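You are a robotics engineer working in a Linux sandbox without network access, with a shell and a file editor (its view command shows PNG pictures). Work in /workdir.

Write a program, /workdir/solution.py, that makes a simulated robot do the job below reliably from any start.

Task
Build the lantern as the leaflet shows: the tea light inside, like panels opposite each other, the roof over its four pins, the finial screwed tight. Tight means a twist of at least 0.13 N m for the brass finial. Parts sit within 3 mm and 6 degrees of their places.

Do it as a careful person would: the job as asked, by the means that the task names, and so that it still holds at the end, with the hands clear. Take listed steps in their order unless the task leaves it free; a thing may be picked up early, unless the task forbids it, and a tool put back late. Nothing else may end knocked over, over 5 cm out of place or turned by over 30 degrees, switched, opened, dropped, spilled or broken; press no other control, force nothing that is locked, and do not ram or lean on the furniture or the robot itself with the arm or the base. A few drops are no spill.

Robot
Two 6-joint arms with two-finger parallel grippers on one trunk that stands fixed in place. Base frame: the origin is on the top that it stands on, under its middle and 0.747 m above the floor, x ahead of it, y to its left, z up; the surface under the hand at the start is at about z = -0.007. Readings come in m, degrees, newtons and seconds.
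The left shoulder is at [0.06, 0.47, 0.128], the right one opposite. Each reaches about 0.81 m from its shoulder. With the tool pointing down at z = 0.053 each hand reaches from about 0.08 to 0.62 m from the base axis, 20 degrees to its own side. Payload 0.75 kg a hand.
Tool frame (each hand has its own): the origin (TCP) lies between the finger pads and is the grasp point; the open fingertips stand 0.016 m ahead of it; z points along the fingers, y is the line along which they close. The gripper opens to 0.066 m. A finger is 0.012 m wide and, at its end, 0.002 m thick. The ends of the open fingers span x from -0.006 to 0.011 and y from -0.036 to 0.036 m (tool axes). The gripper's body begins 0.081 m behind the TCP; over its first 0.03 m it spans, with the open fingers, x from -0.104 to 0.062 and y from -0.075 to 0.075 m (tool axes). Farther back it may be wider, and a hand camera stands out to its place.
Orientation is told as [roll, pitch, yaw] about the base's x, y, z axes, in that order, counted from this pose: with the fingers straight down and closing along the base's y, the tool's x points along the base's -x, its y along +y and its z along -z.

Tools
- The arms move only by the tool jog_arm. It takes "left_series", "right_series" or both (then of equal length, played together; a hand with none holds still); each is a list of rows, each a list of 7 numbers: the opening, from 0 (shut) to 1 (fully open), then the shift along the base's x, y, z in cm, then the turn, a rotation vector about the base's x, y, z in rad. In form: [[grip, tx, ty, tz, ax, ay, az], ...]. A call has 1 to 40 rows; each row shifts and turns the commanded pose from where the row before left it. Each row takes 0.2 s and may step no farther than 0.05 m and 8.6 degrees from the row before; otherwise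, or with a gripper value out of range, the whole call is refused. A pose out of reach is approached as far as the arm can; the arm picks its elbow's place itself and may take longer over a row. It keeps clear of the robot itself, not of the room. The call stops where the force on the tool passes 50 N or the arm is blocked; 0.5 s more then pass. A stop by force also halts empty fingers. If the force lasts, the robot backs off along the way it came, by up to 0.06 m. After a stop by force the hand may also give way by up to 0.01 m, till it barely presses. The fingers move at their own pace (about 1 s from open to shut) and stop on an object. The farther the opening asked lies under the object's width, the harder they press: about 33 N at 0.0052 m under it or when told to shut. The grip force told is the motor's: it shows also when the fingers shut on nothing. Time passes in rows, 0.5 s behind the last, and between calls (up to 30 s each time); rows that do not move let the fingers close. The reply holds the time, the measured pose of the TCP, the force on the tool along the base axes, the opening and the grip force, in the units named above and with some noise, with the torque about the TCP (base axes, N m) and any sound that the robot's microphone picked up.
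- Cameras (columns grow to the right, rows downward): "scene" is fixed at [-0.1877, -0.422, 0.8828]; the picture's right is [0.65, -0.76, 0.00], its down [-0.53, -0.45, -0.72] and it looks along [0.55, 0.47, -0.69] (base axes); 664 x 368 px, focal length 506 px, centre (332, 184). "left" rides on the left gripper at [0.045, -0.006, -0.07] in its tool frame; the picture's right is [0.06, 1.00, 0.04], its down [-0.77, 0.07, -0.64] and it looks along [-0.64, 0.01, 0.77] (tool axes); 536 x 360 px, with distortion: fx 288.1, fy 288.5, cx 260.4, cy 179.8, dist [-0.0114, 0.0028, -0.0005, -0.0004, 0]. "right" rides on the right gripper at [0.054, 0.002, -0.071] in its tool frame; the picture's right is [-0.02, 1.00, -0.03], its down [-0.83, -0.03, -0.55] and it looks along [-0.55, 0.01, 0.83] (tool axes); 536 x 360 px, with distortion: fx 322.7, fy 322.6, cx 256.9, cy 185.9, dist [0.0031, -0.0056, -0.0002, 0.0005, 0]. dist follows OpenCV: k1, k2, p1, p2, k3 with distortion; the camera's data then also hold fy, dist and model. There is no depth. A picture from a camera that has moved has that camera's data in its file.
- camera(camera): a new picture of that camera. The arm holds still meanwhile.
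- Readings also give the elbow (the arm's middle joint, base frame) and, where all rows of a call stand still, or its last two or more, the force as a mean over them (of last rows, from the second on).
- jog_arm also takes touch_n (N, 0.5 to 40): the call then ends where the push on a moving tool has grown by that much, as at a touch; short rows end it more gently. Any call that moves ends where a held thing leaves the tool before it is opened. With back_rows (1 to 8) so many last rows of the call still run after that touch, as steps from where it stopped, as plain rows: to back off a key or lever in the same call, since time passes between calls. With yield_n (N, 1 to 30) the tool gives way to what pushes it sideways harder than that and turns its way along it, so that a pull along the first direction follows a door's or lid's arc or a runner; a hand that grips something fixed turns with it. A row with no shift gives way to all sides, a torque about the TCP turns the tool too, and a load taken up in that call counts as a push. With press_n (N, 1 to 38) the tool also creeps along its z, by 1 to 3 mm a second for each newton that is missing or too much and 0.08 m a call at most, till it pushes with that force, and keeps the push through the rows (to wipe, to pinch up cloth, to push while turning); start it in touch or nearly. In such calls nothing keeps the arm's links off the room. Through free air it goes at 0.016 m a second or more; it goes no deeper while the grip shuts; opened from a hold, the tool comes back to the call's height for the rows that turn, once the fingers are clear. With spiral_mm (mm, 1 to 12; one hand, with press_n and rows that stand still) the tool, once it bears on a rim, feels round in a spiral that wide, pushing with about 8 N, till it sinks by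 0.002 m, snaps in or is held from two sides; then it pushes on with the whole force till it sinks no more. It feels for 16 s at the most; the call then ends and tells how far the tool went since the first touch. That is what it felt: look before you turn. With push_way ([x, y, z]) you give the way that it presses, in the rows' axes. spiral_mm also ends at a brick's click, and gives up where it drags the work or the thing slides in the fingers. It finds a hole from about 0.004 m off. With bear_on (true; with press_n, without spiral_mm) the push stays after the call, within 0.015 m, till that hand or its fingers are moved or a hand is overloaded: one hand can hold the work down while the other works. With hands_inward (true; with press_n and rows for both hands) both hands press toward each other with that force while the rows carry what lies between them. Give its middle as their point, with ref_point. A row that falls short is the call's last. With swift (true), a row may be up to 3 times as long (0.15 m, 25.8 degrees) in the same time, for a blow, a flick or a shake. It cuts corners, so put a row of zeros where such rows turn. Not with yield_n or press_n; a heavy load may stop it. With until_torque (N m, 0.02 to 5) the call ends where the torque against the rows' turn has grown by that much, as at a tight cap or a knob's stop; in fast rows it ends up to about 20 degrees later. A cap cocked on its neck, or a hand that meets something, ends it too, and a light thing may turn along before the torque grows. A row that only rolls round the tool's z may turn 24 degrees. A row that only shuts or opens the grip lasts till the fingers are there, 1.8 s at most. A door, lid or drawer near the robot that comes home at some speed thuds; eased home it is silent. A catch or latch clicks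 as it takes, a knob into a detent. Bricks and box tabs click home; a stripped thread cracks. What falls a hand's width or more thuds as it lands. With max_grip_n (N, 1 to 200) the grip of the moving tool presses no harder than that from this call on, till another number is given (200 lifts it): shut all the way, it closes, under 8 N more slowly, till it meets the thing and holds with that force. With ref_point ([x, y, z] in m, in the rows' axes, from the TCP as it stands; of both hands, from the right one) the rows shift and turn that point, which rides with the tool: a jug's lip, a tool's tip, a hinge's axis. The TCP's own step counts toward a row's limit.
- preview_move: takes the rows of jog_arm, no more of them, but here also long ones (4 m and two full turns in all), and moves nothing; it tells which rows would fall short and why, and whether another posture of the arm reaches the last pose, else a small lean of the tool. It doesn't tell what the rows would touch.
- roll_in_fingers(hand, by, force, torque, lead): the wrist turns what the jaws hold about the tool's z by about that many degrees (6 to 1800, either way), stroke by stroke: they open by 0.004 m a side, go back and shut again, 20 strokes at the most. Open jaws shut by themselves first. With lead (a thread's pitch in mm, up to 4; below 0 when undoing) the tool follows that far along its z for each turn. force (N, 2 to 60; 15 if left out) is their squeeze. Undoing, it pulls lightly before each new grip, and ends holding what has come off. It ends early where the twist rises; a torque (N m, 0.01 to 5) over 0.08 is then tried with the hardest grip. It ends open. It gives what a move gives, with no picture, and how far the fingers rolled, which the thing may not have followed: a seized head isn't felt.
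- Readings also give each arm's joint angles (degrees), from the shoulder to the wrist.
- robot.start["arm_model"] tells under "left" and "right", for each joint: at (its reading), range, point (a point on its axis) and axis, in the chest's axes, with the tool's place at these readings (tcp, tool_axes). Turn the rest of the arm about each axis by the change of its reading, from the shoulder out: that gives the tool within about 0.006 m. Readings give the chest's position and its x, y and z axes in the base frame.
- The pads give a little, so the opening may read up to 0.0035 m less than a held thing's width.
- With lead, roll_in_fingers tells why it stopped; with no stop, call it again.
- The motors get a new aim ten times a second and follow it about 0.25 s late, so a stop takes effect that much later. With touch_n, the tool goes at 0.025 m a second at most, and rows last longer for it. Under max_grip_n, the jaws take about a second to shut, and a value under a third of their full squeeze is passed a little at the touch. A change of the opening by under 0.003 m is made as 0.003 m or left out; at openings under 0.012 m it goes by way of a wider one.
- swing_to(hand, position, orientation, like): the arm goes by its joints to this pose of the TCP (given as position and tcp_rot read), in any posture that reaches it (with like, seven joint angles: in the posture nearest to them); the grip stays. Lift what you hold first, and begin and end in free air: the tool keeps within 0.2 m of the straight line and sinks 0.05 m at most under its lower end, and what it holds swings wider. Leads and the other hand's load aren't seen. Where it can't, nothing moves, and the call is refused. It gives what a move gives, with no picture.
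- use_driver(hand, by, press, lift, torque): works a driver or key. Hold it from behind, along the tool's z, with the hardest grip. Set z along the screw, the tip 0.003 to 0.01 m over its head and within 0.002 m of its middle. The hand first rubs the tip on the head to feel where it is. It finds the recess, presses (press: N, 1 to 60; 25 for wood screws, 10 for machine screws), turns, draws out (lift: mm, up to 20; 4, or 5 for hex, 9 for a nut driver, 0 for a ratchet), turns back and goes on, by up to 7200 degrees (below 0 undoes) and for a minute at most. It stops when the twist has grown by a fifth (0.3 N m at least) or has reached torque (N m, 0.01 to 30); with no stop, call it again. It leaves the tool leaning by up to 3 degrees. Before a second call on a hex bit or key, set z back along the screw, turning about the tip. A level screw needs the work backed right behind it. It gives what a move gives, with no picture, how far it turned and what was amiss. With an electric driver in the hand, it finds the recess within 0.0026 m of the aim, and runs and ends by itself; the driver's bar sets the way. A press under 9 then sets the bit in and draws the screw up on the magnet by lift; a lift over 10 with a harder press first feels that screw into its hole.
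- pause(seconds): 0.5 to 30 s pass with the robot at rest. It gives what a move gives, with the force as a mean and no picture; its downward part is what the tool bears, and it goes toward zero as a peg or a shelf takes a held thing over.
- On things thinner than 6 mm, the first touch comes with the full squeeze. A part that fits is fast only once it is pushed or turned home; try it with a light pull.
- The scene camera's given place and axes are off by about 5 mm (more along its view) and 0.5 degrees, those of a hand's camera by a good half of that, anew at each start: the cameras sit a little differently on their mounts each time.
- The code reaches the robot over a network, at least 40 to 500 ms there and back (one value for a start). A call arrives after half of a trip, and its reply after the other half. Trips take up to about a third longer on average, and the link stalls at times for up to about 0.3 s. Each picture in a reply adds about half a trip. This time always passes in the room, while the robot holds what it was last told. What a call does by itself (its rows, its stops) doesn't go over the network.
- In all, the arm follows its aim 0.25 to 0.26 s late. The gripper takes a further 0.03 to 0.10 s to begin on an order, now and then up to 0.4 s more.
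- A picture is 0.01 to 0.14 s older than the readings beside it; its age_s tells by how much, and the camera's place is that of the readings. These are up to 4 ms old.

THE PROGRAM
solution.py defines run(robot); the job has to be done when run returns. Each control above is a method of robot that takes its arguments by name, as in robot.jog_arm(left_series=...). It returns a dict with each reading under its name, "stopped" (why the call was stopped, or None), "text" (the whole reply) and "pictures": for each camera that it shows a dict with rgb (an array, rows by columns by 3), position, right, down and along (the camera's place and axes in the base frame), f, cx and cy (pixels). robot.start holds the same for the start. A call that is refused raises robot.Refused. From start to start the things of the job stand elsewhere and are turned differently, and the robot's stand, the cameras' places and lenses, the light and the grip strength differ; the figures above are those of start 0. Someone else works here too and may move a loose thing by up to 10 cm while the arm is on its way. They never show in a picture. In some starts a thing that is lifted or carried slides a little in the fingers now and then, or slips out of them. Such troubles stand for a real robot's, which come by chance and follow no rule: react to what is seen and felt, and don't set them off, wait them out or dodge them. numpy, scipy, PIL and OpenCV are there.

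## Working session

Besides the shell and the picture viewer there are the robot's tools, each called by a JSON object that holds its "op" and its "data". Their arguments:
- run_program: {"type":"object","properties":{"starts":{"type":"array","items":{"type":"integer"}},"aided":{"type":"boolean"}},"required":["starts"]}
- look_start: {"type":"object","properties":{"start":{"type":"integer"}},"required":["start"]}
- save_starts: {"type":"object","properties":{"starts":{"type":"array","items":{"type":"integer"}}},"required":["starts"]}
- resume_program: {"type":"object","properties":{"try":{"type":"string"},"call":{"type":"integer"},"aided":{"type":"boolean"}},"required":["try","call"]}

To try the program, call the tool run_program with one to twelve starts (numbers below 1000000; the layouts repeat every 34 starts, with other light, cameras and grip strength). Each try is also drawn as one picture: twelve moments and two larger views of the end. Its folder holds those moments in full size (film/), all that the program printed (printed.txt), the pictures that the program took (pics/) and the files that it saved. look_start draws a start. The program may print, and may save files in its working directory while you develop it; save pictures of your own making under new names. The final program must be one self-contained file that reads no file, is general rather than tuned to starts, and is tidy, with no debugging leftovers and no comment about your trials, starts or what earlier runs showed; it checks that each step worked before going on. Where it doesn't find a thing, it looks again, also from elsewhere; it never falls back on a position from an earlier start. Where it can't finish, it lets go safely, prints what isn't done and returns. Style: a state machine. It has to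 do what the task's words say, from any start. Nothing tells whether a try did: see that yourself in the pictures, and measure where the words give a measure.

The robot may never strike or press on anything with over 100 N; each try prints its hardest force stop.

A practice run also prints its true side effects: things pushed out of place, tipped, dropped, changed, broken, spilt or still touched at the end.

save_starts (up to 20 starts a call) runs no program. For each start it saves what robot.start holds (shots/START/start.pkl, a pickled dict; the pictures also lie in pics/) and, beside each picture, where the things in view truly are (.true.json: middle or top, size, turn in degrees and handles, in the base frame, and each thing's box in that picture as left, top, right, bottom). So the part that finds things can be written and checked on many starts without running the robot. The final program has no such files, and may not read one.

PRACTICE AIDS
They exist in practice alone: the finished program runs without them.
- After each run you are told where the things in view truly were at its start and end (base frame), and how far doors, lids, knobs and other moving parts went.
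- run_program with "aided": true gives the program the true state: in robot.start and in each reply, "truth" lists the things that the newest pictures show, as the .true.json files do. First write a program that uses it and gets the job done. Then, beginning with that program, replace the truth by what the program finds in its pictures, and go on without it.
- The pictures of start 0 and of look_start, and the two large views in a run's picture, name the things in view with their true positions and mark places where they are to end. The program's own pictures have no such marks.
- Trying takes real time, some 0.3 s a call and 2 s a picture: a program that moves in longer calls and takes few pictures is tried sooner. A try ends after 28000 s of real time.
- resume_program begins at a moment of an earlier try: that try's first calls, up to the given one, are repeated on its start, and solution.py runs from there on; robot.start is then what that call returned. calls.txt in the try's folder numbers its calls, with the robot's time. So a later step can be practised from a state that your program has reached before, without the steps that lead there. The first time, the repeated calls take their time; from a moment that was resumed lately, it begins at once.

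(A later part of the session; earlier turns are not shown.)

{"op": "run_program", "data": {"starts": [0,2,4,7,9,10,12,22], "aided": true}}

```text
start 0: the program ran to its end; ended at 1203 s after 604 calls; force stops 0; side effects: none; picture: runs/031_start0/film.png
truly, at the start (base frame, m): battery tea light middle [0.287, -0.042, 0.02], turned -29.0 degrees; fir panel middle [0.333, 0.231, 0.05], turned 86.0 degrees; fir panel middle [0.461, 0.222, 0.05], turned 86.0 degrees; star panel middle [0.342, 0.363, 0.05], turned 86.0 degrees; star panel middle [0.454, 0.357, 0.05], turned 83.0 degrees; lantern roof middle [0.412, -0.237, 0.023], turned 171.0 degrees; brass finial middle [0.257, 0.086, 0.015], turned 39.0 degrees; beeswax candle middle [0.381, -0.416, 0.048], turned -148.0 degrees; beeswax candle middle [0.458, -0.515, 0.048], turned -61.0 degrees; beeswax candle middle [0.479, -0.398, 0.048], turned -134.0 degrees; brass candle cup middle [0.353, -0.481, 0.019], turned -64.0 degrees; beeswax candle middle [0.463, -0.591, 0.048], turned -70.0 degrees; advent ring middle [0.32, -0.738, 0.017], turned -94.0 degrees; advent board middle [0.32, -0.739, 0.006], turned -94.0 degrees; advent leaflet middle [0.583, -0.756, 0.125], turned -94.0 degrees; lantern frame middle [0.375, 0.055, 0.064], turned -94.0 degrees
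truly, at the end (base frame, m): fir panel middle [0.328, 0.058, 0.066], turned 85.0 degrees; star panel middle [0.372, 0.007, 0.066], turned 175.0 degrees; lantern roof middle [0.375, 0.055, 0.137], turned -5.0 degrees; brass finial middle [0.375, 0.055, 0.167], turned 23.0 degrees; beeswax candle middle [0.381, -0.416, 0.048], turned -148.0 degrees; brass candle cup middle [0.286, -0.491, 0.019], turned -63.0 degrees; brass candle cup middle [0.353, -0.481, 0.019], turned -64.0 degrees; brass candle cup middle [0.32, -0.572, 0.019], turned -85.0 degrees; beeswax candle middle [0.479, -0.398, 0.048], turned -134.0 degrees; beeswax candle middle [0.458, -0.515, 0.048], turned -61.0 degrees; beeswax candle middle [0.463, -0.591, 0.048], turned -70.0 degrees; advent ring middle [0.32, -0.738, 0.017], turned -94.0 degrees; advent board middle [0.32, -0.739, 0.006], turned -94.0 degrees
The lantern is built.

start 2: the program ran to its end; ended at 600 s after 289 calls; force stops 0; side effects: none; picture: runs/031_start2/film.png
truly, at the start (base frame, m): battery tea light middle [0.327, -0.169, 0.022], turned 174.0 degrees; fir panel middle [0.404, 0.375, 0.052], turned 85.0 degrees; fir panel middle [0.374, 0.239, 0.052], turned 97.0 degrees; star panel middle [0.258, 0.373, 0.052], turned 92.0 degrees; star panel middle [0.286, 0.236, 0.052], turned 87.0 degrees; lantern roof middle [0.462, -0.25, 0.025], turned -8.0 degrees; brass finial middle [0.155, -0.055, 0.008], turned -179.0 degrees; lantern frame middle [0.32, 0.071, 0.065], turned -88.0 degrees; lantern board middle [0.32, 0.071, 0.005], turned -88.0 degrees; lantern leaflet middle [0.596, 0.105, 0.127], turned -88.0 degrees; beeswax candle middle [0.09, -0.21, 0.004], turned 97.0 degrees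; brass candle cup middle [0.271, -0.456, 0.02], turned -169.0 degrees; brass candle cup middle [0.233, -0.452, 0.019], turned -79.0 degrees; beeswax candle middle [0.353, -0.475, 0.012], turned 123.0 degrees
truly, at the end (base frame, m): battery tea light middle [0.321, 0.071, 0.037], turned -152.0 degrees; fir panel middle [0.274, 0.069, 0.068], turned 92.0 degrees; fir panel middle [0.368, 0.071, 0.068], turned 92.0 degrees; star panel middle [0.259, 0.373, 0.052], turned 92.0 degrees; star panel middle [0.287, 0.235, 0.052], turned 87.0 degrees; lantern roof middle [0.462, -0.25, 0.025], turned -8.0 degrees; brass finial middle [0.155, -0.055, 0.008], turned -179.0 degrees; brass candle cup middle [0.271, -0.456, 0.02], turned -169.0 degrees; brass candle cup middle [0.233, -0.452, 0.019], turned -79.0 degrees; beeswax candle middle [0.353, -0.475, 0.012], turned 123.0 degrees; brass candle cup middle [0.238, -0.537, 0.019], turned -89.0 degrees; beeswax candle middle [0.333, -0.513, 0.012], turned -87.0 degrees; brass candle cup middle [0.334, -0.544, 0.02], turned -48.0 degrees; beeswax candle middle [0.36, -0.564, 0.012], turned -79.0 degrees; beeswax candle middle [0.09, -0.21, 0.004], turned 97.0 degrees; advent ring middle [0.33, -0.732, 0.018], turned -86.0 degrees
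line_up: out of the left arm's reach
carry: out of the left arm's reach
carry: out of the left arm's reach
carry: out of the left arm's reach
carry: out of the left arm's reach
carry: out of the left arm's reach
carry: out of the left arm's reach
carry: out of the left arm's reach
carry: out of the left arm's reach
Not done: the star is not in its place; the star is not in its place; the roof is not in its place; the finial is not in its place; the finial is not tight.

start 4: the program ran to its end; ended at 1361 s after 769 calls; force stops 0; side effects: none; picture: runs/031_start4/film.png
truly, at the start (base frame, m): battery tea light middle [0.298, -0.133, 0.026], turned -148.0 degrees; fir panel middle [0.306, 0.166, 0.055], turned 88.0 degrees; fir panel middle [0.428, 0.162, 0.055], turned 88.0 degrees; star panel middle [0.431, 0.289, 0.055], turned -92.0 degrees; lantern roof middle [0.401, -0.235, 0.029], turned 36.0 degrees; brass finial middle [0.164, -0.127, 0.013], turned -128.0 degrees; lantern frame middle [0.353, 0.0, 0.068], turned -92.0 degrees; lantern board middle [0.353, 0.0, 0.01], turned -92.0 degrees; lantern leaflet middle [0.616, -0.014, 0.133], turned -92.0 degrees
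truly, at the end (base frame, m): battery tea light middle [0.368, -0.004, 0.041], turned -95.0 degrees; fir panel middle [0.413, -0.006, 0.07], turned 87.0 degrees; fir panel middle [0.323, -0.002, 0.07], turned 87.0 degrees; star panel middle [0.366, -0.049, 0.07], turned -3.0 degrees; star panel middle [0.371, 0.041, 0.07], turned 177.0 degrees; lantern roof middle [0.368, -0.004, 0.137], turned -3.0 degrees; brass finial middle [0.368, -0.004, 0.168], turned -68.0 degrees; brass candle cup middle [0.222, -0.499, 0.024], turned -40.0 degrees; beeswax candle middle [0.374, -0.528, 0.052], turned -81.0 degrees; brass candle cup middle [0.314, -0.504, 0.024], turned -53.0 degrees; beeswax candle middle [0.44, -0.503, 0.052], turned -120.0 degrees; beeswax candle middle [0.4, -0.58, 0.052], turned -93.0 degrees; brass candle cup middle [0.341, -0.586, 0.024], turned -45.0 degrees; brass candle cup middle [0.211, -0.592, 0.024], turned -64.0 degrees; beeswax candle middle [0.399, -0.632, 0.052], turned -92.0 degrees
pick: the right arm was stopped: stopped in row 6 (right hand): the held thing left the tool; the commanded pose is now the measured one
screw: the fingers missed the finial
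check: the finial is not at its place
check: the finial is not at its place
check: the finial is not at its place
check: the finial is not at its place
check: the finial is not at its place
check: the finial is not at its place
check: the finial is not at its place
check: the finial is not at its place
Not done: the finial is not in its place; the finial is not tight.

start 7: the program ran to its end; ended at 1198 s after 611 calls; force stops 0; side effects: none; picture: runs/031_start7/film.png
truly, at the start (base frame, m): battery tea light middle [0.287, -0.14, 0.02], turned 26.0 degrees; fir panel middle [0.418, 0.279, 0.05], turned 89.0 degrees; fir panel middle [0.432, 0.147, 0.05], turned 87.0 degrees; star panel middle [0.294, 0.281, 0.05], turned 89.0 degrees; star panel middle [0.292, 0.152, 0.05], turned 89.0 degrees; lantern roof middle [0.383, -0.289, 0.023], turned 110.0 degrees; brass finial middle [0.187, -0.123, 0.007], turned 95.0 degrees; lantern frame middle [0.341, -0.016, 0.063], turned -91.0 degrees; lantern board middle [0.341, -0.016, 0.004], turned -91.0 degrees; lantern leaflet middle [0.61, -0.006, 0.127], turned -93.0 degrees; beeswax candle middle [0.418, -0.472, 0.049], turned -84.0 degrees; brass candle cup middle [0.299, -0.472, 0.02], turned -79.0 degrees; brass candle cup middle [0.214, -0.495, 0.02], turned -85.0 degrees; beeswax candle middle [0.39, -0.537, 0.049], turned -60.0 degrees
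truly, at the end (base frame, m): fir panel middle [0.296, -0.014, 0.065], turned -91.0 degrees; star panel middle [0.343, 0.03, 0.065], turned -2.0 degrees; star panel middle [0.341, -0.061, 0.065], turned -1.0 degrees; lantern roof middle [0.342, -0.015, 0.134], turned 178.0 degrees; brass finial middle [0.342, -0.015, 0.163], turned 138.0 degrees; brass candle cup middle [0.299, -0.472, 0.02], turned -79.0 degrees; brass candle cup middle [0.214, -0.495, 0.02], turned -85.0 degrees; beeswax candle middle [0.418, -0.472, 0.049], turned -84.0 degrees; beeswax candle middle [0.39, -0.537, 0.049], turned -60.0 degrees; brass candle cup middle [0.347, -0.584, 0.02], turned -125.0 degrees; beeswax candle middle [0.459, -0.545, 0.048], turned -91.0 degrees; beeswax candle middle [0.388, -0.642, 0.048], turned -136.0 degrees; brass candle cup middle [0.221, -0.654, 0.02], turned -60.0 degrees
The lantern is built.

start 9: the program ran to its end; ended at 1246 s after 696 calls; force stops 0; side effects: none; picture: runs/031_start9/film.png
truly, at the start (base frame, m): battery tea light middle [0.318, -0.152, 0.02], turned -91.0 degrees; fir panel middle [0.329, 0.119, 0.049], turned 87.0 degrees; fir panel middle [0.429, 0.132, 0.049], turned 81.0 degrees; star panel middle [0.318, 0.245, 0.049], turned 95.0 degrees; star panel middle [0.455, 0.238, 0.049], turned 87.0 degrees; lantern roof middle [0.384, -0.279, 0.023], turned -134.0 degrees; brass finial middle [0.245, -0.126, 0.016], turned -137.0 degrees; lantern frame middle [0.372, -0.045, 0.061], turned -93.0 degrees; lantern board middle [0.372, -0.045, 0.005], turned -93.0 degrees; lantern leaflet middle [0.644, 0.01, 0.128], turned -91.0 degrees; beeswax candle middle [0.394, -0.49, 0.049], turned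 -109.0 degrees; brass candle cup middle [0.332, -0.517, 0.02], turned -141.0 degrees; brass candle cup middle [0.22, -0.522, 0.02], turned -82.0 degrees; beeswax candle middle [0.389, -0.545, 0.049], turned -130.0 degrees
truly, at the end (base frame, m): battery tea light middle [0.371, -0.045, 0.035], turned -35.0 degrees; fir panel middle [0.416, -0.048, 0.064], turned 87.0 degrees; fir panel middle [0.327, -0.043, 0.064], turned 86.0 degrees; star panel middle [0.374, -0.001, 0.064], turned 177.0 degrees; star panel middle [0.368, -0.09, 0.064], turned 177.0 degrees; lantern roof middle [0.372, -0.045, 0.13], turned -94.0 degrees; brass finial middle [0.372, -0.045, 0.159], turned 80.0 degrees; beeswax candle middle [0.394, -0.49, 0.049], turned -109.0 degrees; brass candle cup middle [0.22, -0.522, 0.02], turned -82.0 degrees; brass candle cup middle [0.332, -0.517, 0.02], turned -141.0 degrees; beeswax candle middle [0.389, -0.545, 0.049], turned -130.0 degrees; beeswax candle middle [0.402, -0.6, 0.049], turned -59.0 degrees; brass candle cup middle [0.282, -0.627, 0.02], turned -65.0 degrees; beeswax candle middle [0.393, -0.653, 0.049], turned -71.0 degrees; brass candle cup middle [0.248, -0.691, 0.02], turned -119.0 degrees
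pick: the tea light is not where it was
The lantern is built.

start 10: the program ran to its end; ended at 1393 s after 656 calls; force stops 0; side effects: none; picture: runs/031_start10/film.png
truly, at the start (base frame, m): battery tea light middle [0.276, -0.167, 0.023], turned -163.0 degrees; fir panel middle [0.316, 0.394, 0.052], turned 78.0 degrees; fir panel middle [0.282, 0.278, 0.052], turned -85.0 degrees; star panel middle [0.395, 0.42, 0.052], turned 94.0 degrees; star panel middle [0.404, 0.284, 0.052], turned -87.0 degrees; lantern roof middle [0.424, -0.197, 0.026], turned -76.0 degrees; brass finial middle [0.212, 0.114, 0.018], turned -142.0 degrees; beeswax candle middle [0.427, -0.458, 0.05], turned -101.0 degrees; beeswax candle middle [0.427, -0.51, 0.05], turned -100.0 degrees; beeswax candle middle [0.427, -0.405, 0.051], turned -94.0 degrees; beeswax candle middle [0.427, -0.353, 0.051], turned -84.0 degrees; advent ring middle [0.353, -0.686, 0.02], turned -91.0 degrees; advent board middle [0.348, -0.688, 0.011], turned -90.0 degrees; advent leaflet middle [0.612, -0.676, 0.13], turned -90.0 degrees; lantern frame middle [0.348, 0.119, 0.064], turned -90.0 degrees; lantern board middle [0.348, 0.119, 0.007], turned -90.0 degrees
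truly, at the end (base frame, m): fir panel middle [0.304, 0.119, 0.066], turned 89.0 degrees; star panel middle [0.348, 0.074, 0.066], turned 179.0 degrees; lantern roof middle [0.348, 0.118, 0.133], turned 89.0 degrees; brass finial middle [0.348, 0.118, 0.161], turned -55.0 degrees; brass candle cup middle [0.274, -0.406, 0.022], turned -91.0 degrees; brass candle cup middle [0.337, -0.408, 0.022], turned -88.0 degrees; brass candle cup middle [0.294, -0.489, 0.022], turned -96.0 degrees; beeswax candle middle [0.429, -0.406, 0.051], turned -102.0 degrees; brass candle cup middle [0.344, -0.494, 0.021], turned -91.0 degrees; beeswax candle middle [0.427, -0.458, 0.051], turned -101.0 degrees; beeswax candle middle [0.426, -0.353, 0.051], turned -81.0 degrees; beeswax candle middle [0.429, -0.511, 0.051], turned -108.0 degrees; advent board middle [0.348, -0.688, 0.011], turned -90.0 degrees; advent ring middle [0.397, -0.682, 0.02], turned -94.0 degrees; lantern frame middle [0.348, 0.118, 0.064], turned -91.0 degrees; lantern board middle [0.348, 0.118, 0.007], turned -90.0 degrees
The lantern is built.

start 12: the program ran to its end; ended at 1958 s after 1116 calls; force stops 0; side effects: none; picture: runs/031_start12/film.png
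truly, at the start (base frame, m): battery tea light middle [0.344, -0.231, 0.019], turned -171.0 degrees; fir panel middle [0.393, 0.363, 0.049], turned 87.0 degrees; fir panel middle [0.427, 0.249, 0.049], turned 95.0 degrees; star panel middle [0.291, 0.366, 0.049], turned 95.0 degrees; star panel middle [0.32, 0.233, 0.049], turned 91.0 degrees; lantern roof middle [0.473, -0.217, 0.022], turned -85.0 degrees; brass finial middle [0.232, -0.083, 0.005], turned -110.0 degrees; lantern frame middle [0.371, 0.076, 0.062], turned -85.0 degrees; lantern board middle [0.371, 0.076, 0.003], turned -85.0 degrees; lantern leaflet middle [0.629, 0.121, 0.125], turned -83.0 degrees; beeswax candle middle [0.453, -0.364, 0.045], turned -76.0 degrees; brass candle cup middle [0.321, -0.398, 0.017], turned -124.0 degrees; beeswax candle middle [0.535, -0.381, 0.045], turned -141.0 degrees; brass candle cup middle [0.452, -0.418, 0.017], turned -130.0 degrees
truly, at the end (base frame, m): battery tea light middle [0.37, 0.077, 0.04], turned 48.0 degrees; fir panel middle [0.327, 0.074, 0.074], turned 94.0 degrees; fir panel middle [0.418, 0.081, 0.066], turned -86.0 degrees; star panel middle [0.314, 0.374, 0.049], turned 95.0 degrees; star panel middle [0.386, 0.241, 0.003], turned 93.0 degrees; lantern roof middle [0.49, -0.21, 0.022], turned -85.0 degrees; brass finial middle [0.232, -0.081, 0.006], turned -111.0 degrees; brass candle cup middle [0.321, -0.398, 0.017], turned -124.0 degrees; brass candle cup middle [0.316, -0.545, 0.017], turned -55.0 degrees; beeswax candle middle [0.453, -0.364, 0.045], turned -76.0 degrees; brass candle cup middle [0.452, -0.418, 0.017], turned -130.0 degrees; brass candle cup middle [0.441, -0.548, 0.017], turned -78.0 degrees; beeswax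 candle middle [0.535, -0.381, 0.045], turned -141.0 degrees; beeswax candle middle [0.52, -0.533, 0.045], turned -80.0 degrees; beeswax candle middle [0.547, -0.536, 0.045], turned -135.0 degrees; lantern frame middle [0.372, 0.077, 0.068], turned -86.0 degrees
pick: the tea light is not where it was
check: the fir is not at its place
survey: the fir is nowhere to be seen
inspect: the fir is not where it was
survey: the fir is nowhere to be seen
inspect: the fir is not where it was
survey: the fir is nowhere to be seen
back_off: the fir finds no way in
check: the fir is not at its place
survey: the fir is nowhere to be seen
Not done: the fir is not in its place; the star is not in its place; the star is not in its place; the roof is not in its place; the finial is not in its place; the finial is not tight.

start 22: the program ran to its end; ended at 1185 s after 636 calls; force stops 0; side effects: none; picture: runs/031_start22/film.png
truly, at the start (base frame, m): battery tea light middle [0.284, -0.144, 0.022], turned 0.0 degrees; fir panel middle [0.457, 0.268, 0.053], turned 89.0 degrees; fir panel middle [0.413, 0.145, 0.053], turned 75.0 degrees; star panel middle [0.333, 0.276, 0.053], turned 85.0 degrees; star panel middle [0.31, 0.142, 0.053], turned 87.0 degrees; lantern roof middle [0.413, -0.25, 0.025], turned 5.0 degrees; brass finial middle [0.157, -0.157, 0.006], turned 86.0 degrees; lantern frame middle [0.356, -0.033, 0.066], turned -93.0 degrees; lantern board middle [0.356, -0.033, 0.005], turned -93.0 degrees; lantern leaflet middle [0.625, -0.054, 0.128], turned -94.0 degrees
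truly, at the end (base frame, m): battery tea light middle [0.355, -0.033, 0.038], turned 56.0 degrees; fir panel middle [0.309, -0.03, 0.068], turned 87.0 degrees; fir panel middle [0.402, -0.036, 0.068], turned 87.0 degrees; star panel middle [0.358, 0.014, 0.068], turned 177.0 degrees; star panel middle [0.353, -0.08, 0.068], turned -3.0 degrees; lantern roof middle [0.356, -0.033, 0.139], turned 86.0 degrees; brass finial middle [0.356, -0.033, 0.169], turned -105.0 degrees; beeswax candle middle [0.36, -0.559, 0.047], turned -69.0 degrees; brass candle cup middle [0.259, -0.567, 0.021], turned -106.0 degrees; beeswax candle middle [0.423, -0.556, 0.047], turned -48.0 degrees; beeswax candle middle [0.39, -0.613, 0.047], turned -94.0 degrees; brass candle cup middle [0.188, -0.6, 0.021], turned -126.0 degrees; brass candle cup middle [0.316, -0.631, 0.021], turned -133.0 degrees; beeswax candle middle [0.388, -0.665, 0.047], turned -96.0 degrees; brass candle cup middle [0.188, -0.678, 0.021], turned -69.0 degrees
tighten: the fingers missed the finial
The lantern is built.
```

```bash
cd /workdir && wc -l src/*.py
```

```text
  178 src/a_base.py
  427 src/b_vision.py
  100 src/c_parts.py
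   59 src/d_fingers.py
  330 src/e_arm.py
   44 src/f2_search.py
  190 src/f_world.py
  224 src/g_sight.py
  125 src/h_plan.py
  429 src/i_job.py
 2106 total
```

```bash
cd /workdir && cat src/i_job.py
```

```text
# --------------------------------------------------------------------- job

ORDER = ["tea light", "fir", "fir", "star", "star", "roof", "finial"]
PATIENCE = 8
SPINDLE = np.array([1.0, 0, 11.0]) * MM
STROKES = [(0, 128), (8, 56), (12, 56), (16, 56), (22, 56), (30, 56)]
STRADDLE = 0.056
STIFF, TIGHT = 0.11, 0.26


class Job:
    """The state machine. Each state is a method that gives the next state."""

    def __init__(self, robot):
        self.bench = Bench(robot)
        self.part = self.seat = self.plan = self.goal = self.stroke = None
        self.tight = False
        self.counts = Counter()

    def run(self):
        state = self.calibrate
        while state:
            debug("state", state.__name__, job=self)
            try:
                state = state()
            except (Trouble, self.bench.robot.Refused) as trouble:
                debug("TROUBLE", state.__name__, trouble)
                print(f"{state.__name__}: {trouble}")
                if self.count("setback") > PATIENCE:
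                    state = self.finish
                else:
                    state = self.regroup if self.bench.frame else self.calibrate

    def count(self, event):
        """How often this has now happened in the present step of the leaflet."""
        self.counts[event, min(self.done, len(ORDER) - 1)] += 1
        return self.counts[event, min(self.done, len(ORDER) - 1)]

    @property
    def done(self):
        return sum(part.built for part in self.bench.parts[1:])

    @property
    def arm(self):
        return self.plan.arm

    @property
    def handling(self):
        return HANDLING[self.part.kind]

    def known(self, kind, built):
        return [part for part in self.bench.parts if part.kind == kind and part.built == built]

    def calibrate(self):
        self.bench.calibrate()
        return self.survey

    def missing(self):
        lacking = Counter(ORDER) - Counter(part.kind for part in self.bench.parts)
        return sorted(lacking.elements(), key=list(STANCES).index)

    def survey(self):
        bench, pictures = self.bench, []
        for arm in bench.arms:
            bench.park(arm)
        bench.parts, bench.fixtures = [part for part in bench.parts if part.built], trunk() + unseen_table()
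        for _ in range(3):
            for arm in bench.arms[::-1]:
                arm.set_gap(FULL_GAP)
                pictures += bench.sweep(arm, carry(bench.board, (-0.02, 0.21 * arm.sign, 0)), 0.2, 0.21, 7)
                bench.park(arm)
            for kind in self.missing():
                bench.find(kind, pictures, bench.board[:3, 3] - 0.04 * X, 0.24, 0.48)
            if not self.missing():
                break
        if ORDER[self.done] not in [part.kind for part in bench.parts if not part.built]:
            raise Trouble(f"the {ORDER[self.done]} is nowhere to be seen")
        bench.fixtures = trunk() + furniture(bench.board, bench.scale)
        return self.choose

    def choose(self):
        kind = ORDER[self.done]
        self.seat = seats_of(kind, self.bench.scale)[len(self.known(kind, True))]
        self.part = min(self.known(kind, False), key=lambda part: norm(part.middle - self.bench.frame.middle))
        return self.inspect

    def inspect(self):
        bench, part = self.bench, self.part
        arm = min(bench.arms, key=lambda arm: norm(arm.model.shoulder - part.middle))
        bench.park(bench.other(arm))
        arm.set_gap(FULL_GAP)
        pictures = bench.study(arm, part, 3)
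        fit = best_fit(part.shape, part.place, spread_of(0.003, 5), pictures, bench.besides(part))
        debug("inspect", fit.support, fit.count, twist_of(inverse(part.place) @ fit.place) * 1000)
        if fit.support < 0.55:
            raise Trouble(f"the {part.kind} is not where it was")
        part.place = fit.place
        self.plan = Planner(bench, part).plan(bench.frame.place @ self.seat)
        return self.pick

    def pick(self):
        bench, arm, part = self.bench, self.arm, self.part
        goal = self.plan.source @ self.plan.grasp
        bench.park(bench.other(arm))
        arm.set_gap(self.handling.opening * MM)
        bench.travel(arm, arm.reach(shifted(goal, (LIFT + 0.01) * Z)))
        arm.square_up(shifted(goal, LIFT * Z), 0.8)
        fit = Fit(part.shape, part.place, spread_of(0.0005, 0.5), [bench.look(arm)], bench.besides(part)).sharpen((5, 3, 2))
        debug("last look", fit.support, fit.count, twist_of(inverse(part.place) @ fit.place) * 1000)
        if fit.support < 0.4 and fit.count > 40:
            raise Trouble(f"the {part.kind} is not where it was")
        arm.move(shifted(goal, 0.005 * Z), 0.006)
        arm.settle(PAD, carry(goal, PAD), 0.0007)
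        debug("at grasp", (carry(arm.tool, PAD) - carry(goal, PAD)) * 1000)
        arm.set_gap(0)
        debug("gripped", arm.gap * 1000, self.handling.width * bench.scale, (carry(arm.tool, PAD) - carry(goal, PAD)) * 1000)
        if not self.grips(arm):
            raise Trouble(f"the fingers missed the {part.kind}")
        arm.load, arm.hold = part, inverse(self.plan.grasp)
        arm.move(shifted(goal, LIFT * Z), 0.008)
        return self.carry if self.plan.final else self.put_down

    def grips(self, arm):
        width = self.length(self.handling.width)
        return max(0.3 * width, width - 0.0055) < arm.gap < width + 0.002

    def put_down(self):
        bench, arm = self.bench, self.arm
        goal = self.plan.target @ inverse(arm.hold)
        bench.travel(arm, arm.reach(shifted(goal, LIFT * Z)))
        arm.move(shifted(goal, 0.01 * Z), 0.006)
        arm.move(shifted(goal, -0.001 * Z), 0.004, free=False)
        self.let_go()
        return self.inspect

    def let_go(self, gap=0.0):
        arm = self.arm
        arm.load, arm.claims = None, []
        arm.set_gap(max(gap, arm.gap, self.handling.opening * MM))
        arm.rise(LIFT)

    def target(self):
        return nearest_twin(self.part.kind, self.bench.frame.place @ self.seat, self.plan.target)

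    def level(self, height):
        """The tool pose at which the held part is so high over its seat."""
        return shifted(self.target(), height * Z) @ inverse(self.arm.hold)

    def length(self, millimetres):
        return millimetres * MM * self.bench.scale

    def height(self):
        return self.part.place[2, 3] - self.target()[2, 3]

    def carry(self):
        entry = self.length(self.handling.entry)
        self.bench.travel(self.arm, self.arm.reach(self.level(entry + 0.009)))
        return self.measure

    def refit_hold(self, pictures, slack):
        """The best fit of the held part, which may have slid or swung between the pads."""
        arm, part = self.arm, self.part
        pads = arm.tool @ pose(PAD)
        loose = spread_of((0.004, slack, 0.004), (500 * slack, 6, 500 * slack))
        best = None
        for swing, drop in itertools.product((0, -12, 12, -25, 25), (0, 0.008, 0.016, 0.024)):
            guess = shifted(pads @ pose(axes=about(Y, swing)) @ inverse(pads) @ part.place, -drop * Z)
            fit = best_fit(part.shape, guess, spread_in(inverse(pads) @ guess, loose), pictures, self.bench.besides(part))
            if best is None or fit.support > best.support:
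                best = fit
            if best.support > 0.75:
                break
        debug("hold", best.support, best.count, twist_of(inverse(part.place) @ best.place) * 1000, part=part, fit=best)
        if best.support < 0.5:
            raise Trouble(f"the {part.kind} is not in the hand")
        return best

    def measure(self):
        bench, arm, part = self.bench, self.arm, self.part
        watcher = bench.other(arm)
        watcher.set_gap(FULL_GAP)
        arm.claims = [arm.reach(self.level(h)) for h in np.linspace(self.plan.short, self.length(self.handling.entry), 3)]
        pictures = bench.study(watcher, part, 3, part.place[:3, 3])
        bench.anchor(pictures)
        part.place = self.refit_hold(pictures, 0.002).place
        arm.hold = inverse(arm.tool) @ part.place
        return self.line_up

    def glance(self):
        """See whether the part has moved in the fingers; gives by how much."""
        bench, arm, part = self.bench, self.arm, self.part
        pictures = [bench.look(bench.other(arm))]
        bench.anchor(pictures)
        still = Fit(part.shape, part.place, spread_of(0.0002, 0.1), pictures, bench.besides(part)).sharpen()
        fit, corners = self.refit_hold(pictures, 0.0002), np.vstack(part.shape.corners)
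        self.seen = fit.place
        if fit.support < still.support + 0.12:
            return 0.0
        moved = np.linalg.norm(carry(fit.place, corners) - carry(part.place, corners), axis=1).max()
        part.place, arm.hold = fit.place, inverse(arm.tool) @ fit.place
        debug("moved", moved * 1000, still.support)
        return moved

    def line_up(self):
        self.arm.square_up(self.level(self.length(self.handling.entry)), 0.35 if self.handling.symmetry >= 90 else 1)
        debug("squared", twist_of(inverse(self.target()) @ self.part.place) * 1000)
        return self.enter if self.glance() < 0.0015 else self.measure

    def enter(self):
        arm, mouth = self.arm, self.length(self.handling.mouth)
        point, seat = arm.hold[:3, 3], self.target()[:3, 3]
        arm.settle(point, seat + (mouth + 0.0035) * Z, 0.0006)
        debug("above", twist_of(inverse(self.target()) @ self.part.place) * 1000)
        arm.lower(point, seat + (mouth - 0.0035) * Z, 0.0016, 0.003)
        if self.part.kind == "finial":
            return self.pull
        self.glance()
        depth = mouth - (self.seen[2, 3] - self.target()[2, 3])
        debug("pecked", depth * 1000, twist_of(inverse(self.target()) @ self.part.place) * 1000, arm.force)
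        if depth > 0.0016:
            self.goal = self.target()
            return self.sink
        return self.back_off

    def back_off(self):
        if self.count("peck") % 5 == 0:
            raise Trouble(f"the {self.part.kind} finds no way in")
        return self.line_up

    def pull(self):
        """Try the finial with a light pull: if its thread has caught, the roof comes along."""
        bench, arm, part = self.bench, self.arm, self.part
        roof, point, rest = self.known("roof", True)[0], arm.hold[:3, 3], part.place
        bench.anchor([bench.look(bench.other(arm))])
        for _ in range(4):
            if part.place[2, 3] < rest[2, 3] + 0.0025:
                arm.steer(point, rest[:3, 3] + 0.0035 * Z)
                arm.servo.learn(arm.q)
        pictures, others = [bench.look(bench.other(arm))], bench.besides(roof)
        stayed, came = (Fit(roof.shape, place, spread_of((0.001, 0.001, 0.0001), 0.3), pictures, others).sharpen()
                        for place in (roof.place, part.place @ inverse(rest) @ roof.place))
        debug("pulled", stayed.support, came.support, (rest - self.target())[:3, 3] * 1000, (part.place - rest)[:3, 3] * 1000, truth=arm)
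        if stayed.support > max(came.support, 0.5):
            return self.back_off
        arm.lower(point, rest[:3, 3], 0.0007, 0.003)
        self.let_go()
        return self.check

    def sink(self):
        arm, part = self.arm, self.part
        step = np.clip(self.length(self.handling.mouth) - self.height(), 0.006, 0.016)
        height = max(self.plan.short, self.height() - step)
        last = height == self.plan.short
        goal = shifted(self.goal, height * Z) @ inverse(arm.hold)
        went = arm.lower(PAD, carry(goal, PAD), 0.002 if last else 0.003, 0.0045, goal[:3, :3])
        debug("sunk", went, height * 1000, twist_of(inverse(self.target()) @ part.place) * 1000, arm.force)
        if went and not last:
            arm.servo.learn(arm.q)
            self.glance()
            return self.sink
        if not went and self.length(self.handling.mouth) - self.height() < 0.035:
            raise Trouble(f"the {part.kind} sticks")
        self.let_go()
        return self.check

    def examine(self, arm):
        """Where the part that was let go has come to rest."""
        bench, part = self.bench, self.part
        rises = np.arange(0, self.height() + 0.007, 0.006)
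        part.place, part.built = self.target(), True
        try:
            pictures = bench.study(arm, part, 2)
        finally:
            part.built = False
        bench.anchor(pictures)
        fit = max((best_fit(part.shape, shifted(part.place, rise * Z), spread_of(0.003, 4), pictures, bench.besides(part))
                   for rise in rises), key=lambda fit: fit.support)
        debug("check", fit.support, fit.count, twist_of(inverse(self.target()) @ fit.place) * 1000, part=part, fit=fit)
        if fit.support < 0.5:
            raise Trouble(f"the {part.kind} is not at its place")
        part.place = fit.place
        return norm((part.place - self.target())[:2, 3]), self.height(), np.degrees(norm(part.place[:2, 2]))

    def check(self):
        bench, part = self.bench, self.part
        bench.park(self.arm)
        aside, height, tilt = self.examine(bench.other(self.arm))
        if part.kind == "finial" and aside < 0.0025 and tilt < 8:
            part.place, part.built = shifted(self.target(), height * Z), True
            return self.straddle
        if aside > 0.0025 or height > 0.002 or tilt > 3:
            return self.inspect
        part.place, part.built = self.target(), True
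        return self.choose

    def round_finial(self, rise=0.0):
        """The tool's poses along a stroke."""
        height = max(self.height() + 0.0075, 0.0095) + rise
        return [pose(self.target()[:3, 3] + height * Z, axes) @ pose(-SPINDLE) for axes in self.stroke]

    def straddle(self):
        bench, point = self.bench, self.part.middle
        arm = min(bench.arms, key=lambda arm: norm(arm.model.shoulder - point))
        self.plan = self.plan._replace(arm=arm)
        for lean, half in STROKES:
            self.stroke = [hand_axes(bench.bearing(arm, point) + spin, lean) for spin in range(half, -half - 1, -8)]
            if all(arm.joints_for(tool, 0.014) is not None for tool in self.round_finial()):
                break
        debug("strokes", arm.side, lean, half)
        bench.park(bench.other(arm))
        arm.set_gap(FULL_GAP)
        tools = self.round_finial(0.012)
        bench.travel(arm, arm.reach(tools[len(tools) // 2]))
        arm.set_gap(STRADDLE)
        return self.wind_back

    def swing_round(self, index):
        """Take the open hand round the finial to a pose of the stroke, and see where the finial is."""
        bench, arm, part = self.bench, self.arm, self.part
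        pictures = [bench.look(arm)]
        path = [arm.reach(tool) for tool in self.round_finial(0.007)]
        first = int(cdist([arm.q], path).argmin())
        arm.follow(arm.through([arm.q, *(path[k] for k in range(first, index, 1 if index > first else -1)), path[index]], 0.046))
        pictures.append(bench.look(arm))
        bench.anchor(pictures)
        fit = best_fit(part.shape, part.place, spread_of((0.0002, 0.0002, 0.001), 0.2), pictures, bench.besides(part))
        debug("finial", fit.support, fit.count, twist_of(inverse(self.target()) @ fit.place) * 1000, part=part, fit=fit)
        if fit.support > 0.45:
            part.place = shifted(self.target(), (fit.place[2, 3] - self.target()[2, 3]) * Z)

    def grip_finial(self, index, point, force):
        arm, tool = self.arm, self.round_finial()[index]
        goal = carry(tool, SPINDLE)
        arm.descend(point, goal, tool[:3, :3], 0.0013)
        arm.set_gap(0, force)
        debug("grip", (carry(arm.tool, point) - goal) * 1000, arm.gap * 1000, arm.twist, truth=arm)
        if not self.grips(arm):
            raise Trouble("the fingers missed the finial")

    def wind_back(self):
        self.swing_round(0)
        return self.screw

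    def twists(self, torque):
        """Whether the finial resists with this torque, by several readings."""
        readings = [self.arm.twist]
        while np.mean(readings) > torque and len(readings) < 4:
            self.arm.rest()
            readings.append(self.arm.twist)
        return np.mean(readings) > torque

    def screw(self):
        arm, tools = self.arm, self.round_finial()
        self.grip_finial(0, SPINDLE, 15)
        level = carry(arm.tool, SPINDLE)[2] - carry(tools[0], SPINDLE)[2] - 0.0005
        path = [arm.reach(shifted(tool, (level - 0.00003 * k) * Z)) for k, tool in enumerate(tools)]
        piece = 2 if self.height() < 0.0035 else 8
        for first in range(1, len(path), piece):
            arm.follow(path[first:first + piece], False)
            stiff = self.twists(STIFF)
            if stiff or norm((carry(arm.tool, SPINDLE) - self.target()[:3, 3])[:2]) > 0.003:
                break
        debug("turned", first + piece - 1, (carry(arm.tool, SPINDLE) - carry(tools[0], SPINDLE)) * 1000, arm.twist, stiff, truth=arm)
        arm.set_gap(STRADDLE)
        if self.count("stroke") % (700 // len(tools)) == 0:
            raise Trouble("the finial turns without end")
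        return self.tighten if stiff and self.height() < 0.0035 else self.wind_back

    def tighten(self):
        arm, first = self.arm, len(self.stroke) // 2 - 3
        self.swing_round(first)
        self.grip_finial(first, PAD, 200)
        for _ in range(18):
            arm.spin(PAD, -3)
            self.tight = self.twists(TIGHT)
            debug("twist", arm.twist, truth=arm)
            if self.tight:
                arm.spin(PAD, 1)
                self.let_go(STRADDLE)
                return self.verify
        stiff = self.twists(STIFF)
        arm.set_gap(STRADDLE)
        if self.count("tighten") % 6 == 0:
            raise Trouble("the finial does not come tight")
        return self.tighten if stiff else self.wind_back

    def verify(self):
        self.bench.park(self.arm)
        height = self.examine(self.bench.other(self.arm))[1]
        if height > 0.002:
            self.tight = False
            raise Trouble("the finial is stiff, but not down on the roof")
        self.part.built = True
        return self.finish

    def regroup(self):
        """After a setback: get clear, and go on with what is still in the hand or else look round anew."""
        bench = self.bench
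        for arm in bench.arms:
            arm.claims = []
            arm.rest()
        if self.plan and self.arm.load and self.grips(self.arm):
            if self.plan.final and norm((self.part.place - self.target())[:2, 3]) < 0.02:
                self.arm.rise(self.length(self.handling.entry) - self.height())
            return self.carry if self.plan.final else self.put_down
        if self.plan and self.arm.gap < 0.9 * FULL_GAP:
            self.let_go()
        if self.part and self.part.kind == "finial" and self.plan and norm(self.part.middle - self.target()[:3, 3]) < 0.04:
            return self.check
        return self.survey

    def finish(self):
        for step in (self.put_back, *(partial(self.bench.park, arm) for arm in self.bench.arms)):
            try:
                step()
            except (Trouble, self.bench.robot.Refused) as trouble:
                print(f"finish: {trouble}")
        undone = [f"the {kind} is not in its place" for kind in ORDER[self.done:]] + ["the finial is not tight"] * (not self.tight)
        print("Not done: " + "; ".join(undone) + "." if undone else "The lantern is built.")

    def put_back(self):
        if self.plan and self.arm.load:
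            self.arm.rise(LIFT)
            self.plan = self.plan._replace(target=self.plan.source)
            self.put_down()


def run(robot):
    Job(robot).run()
```

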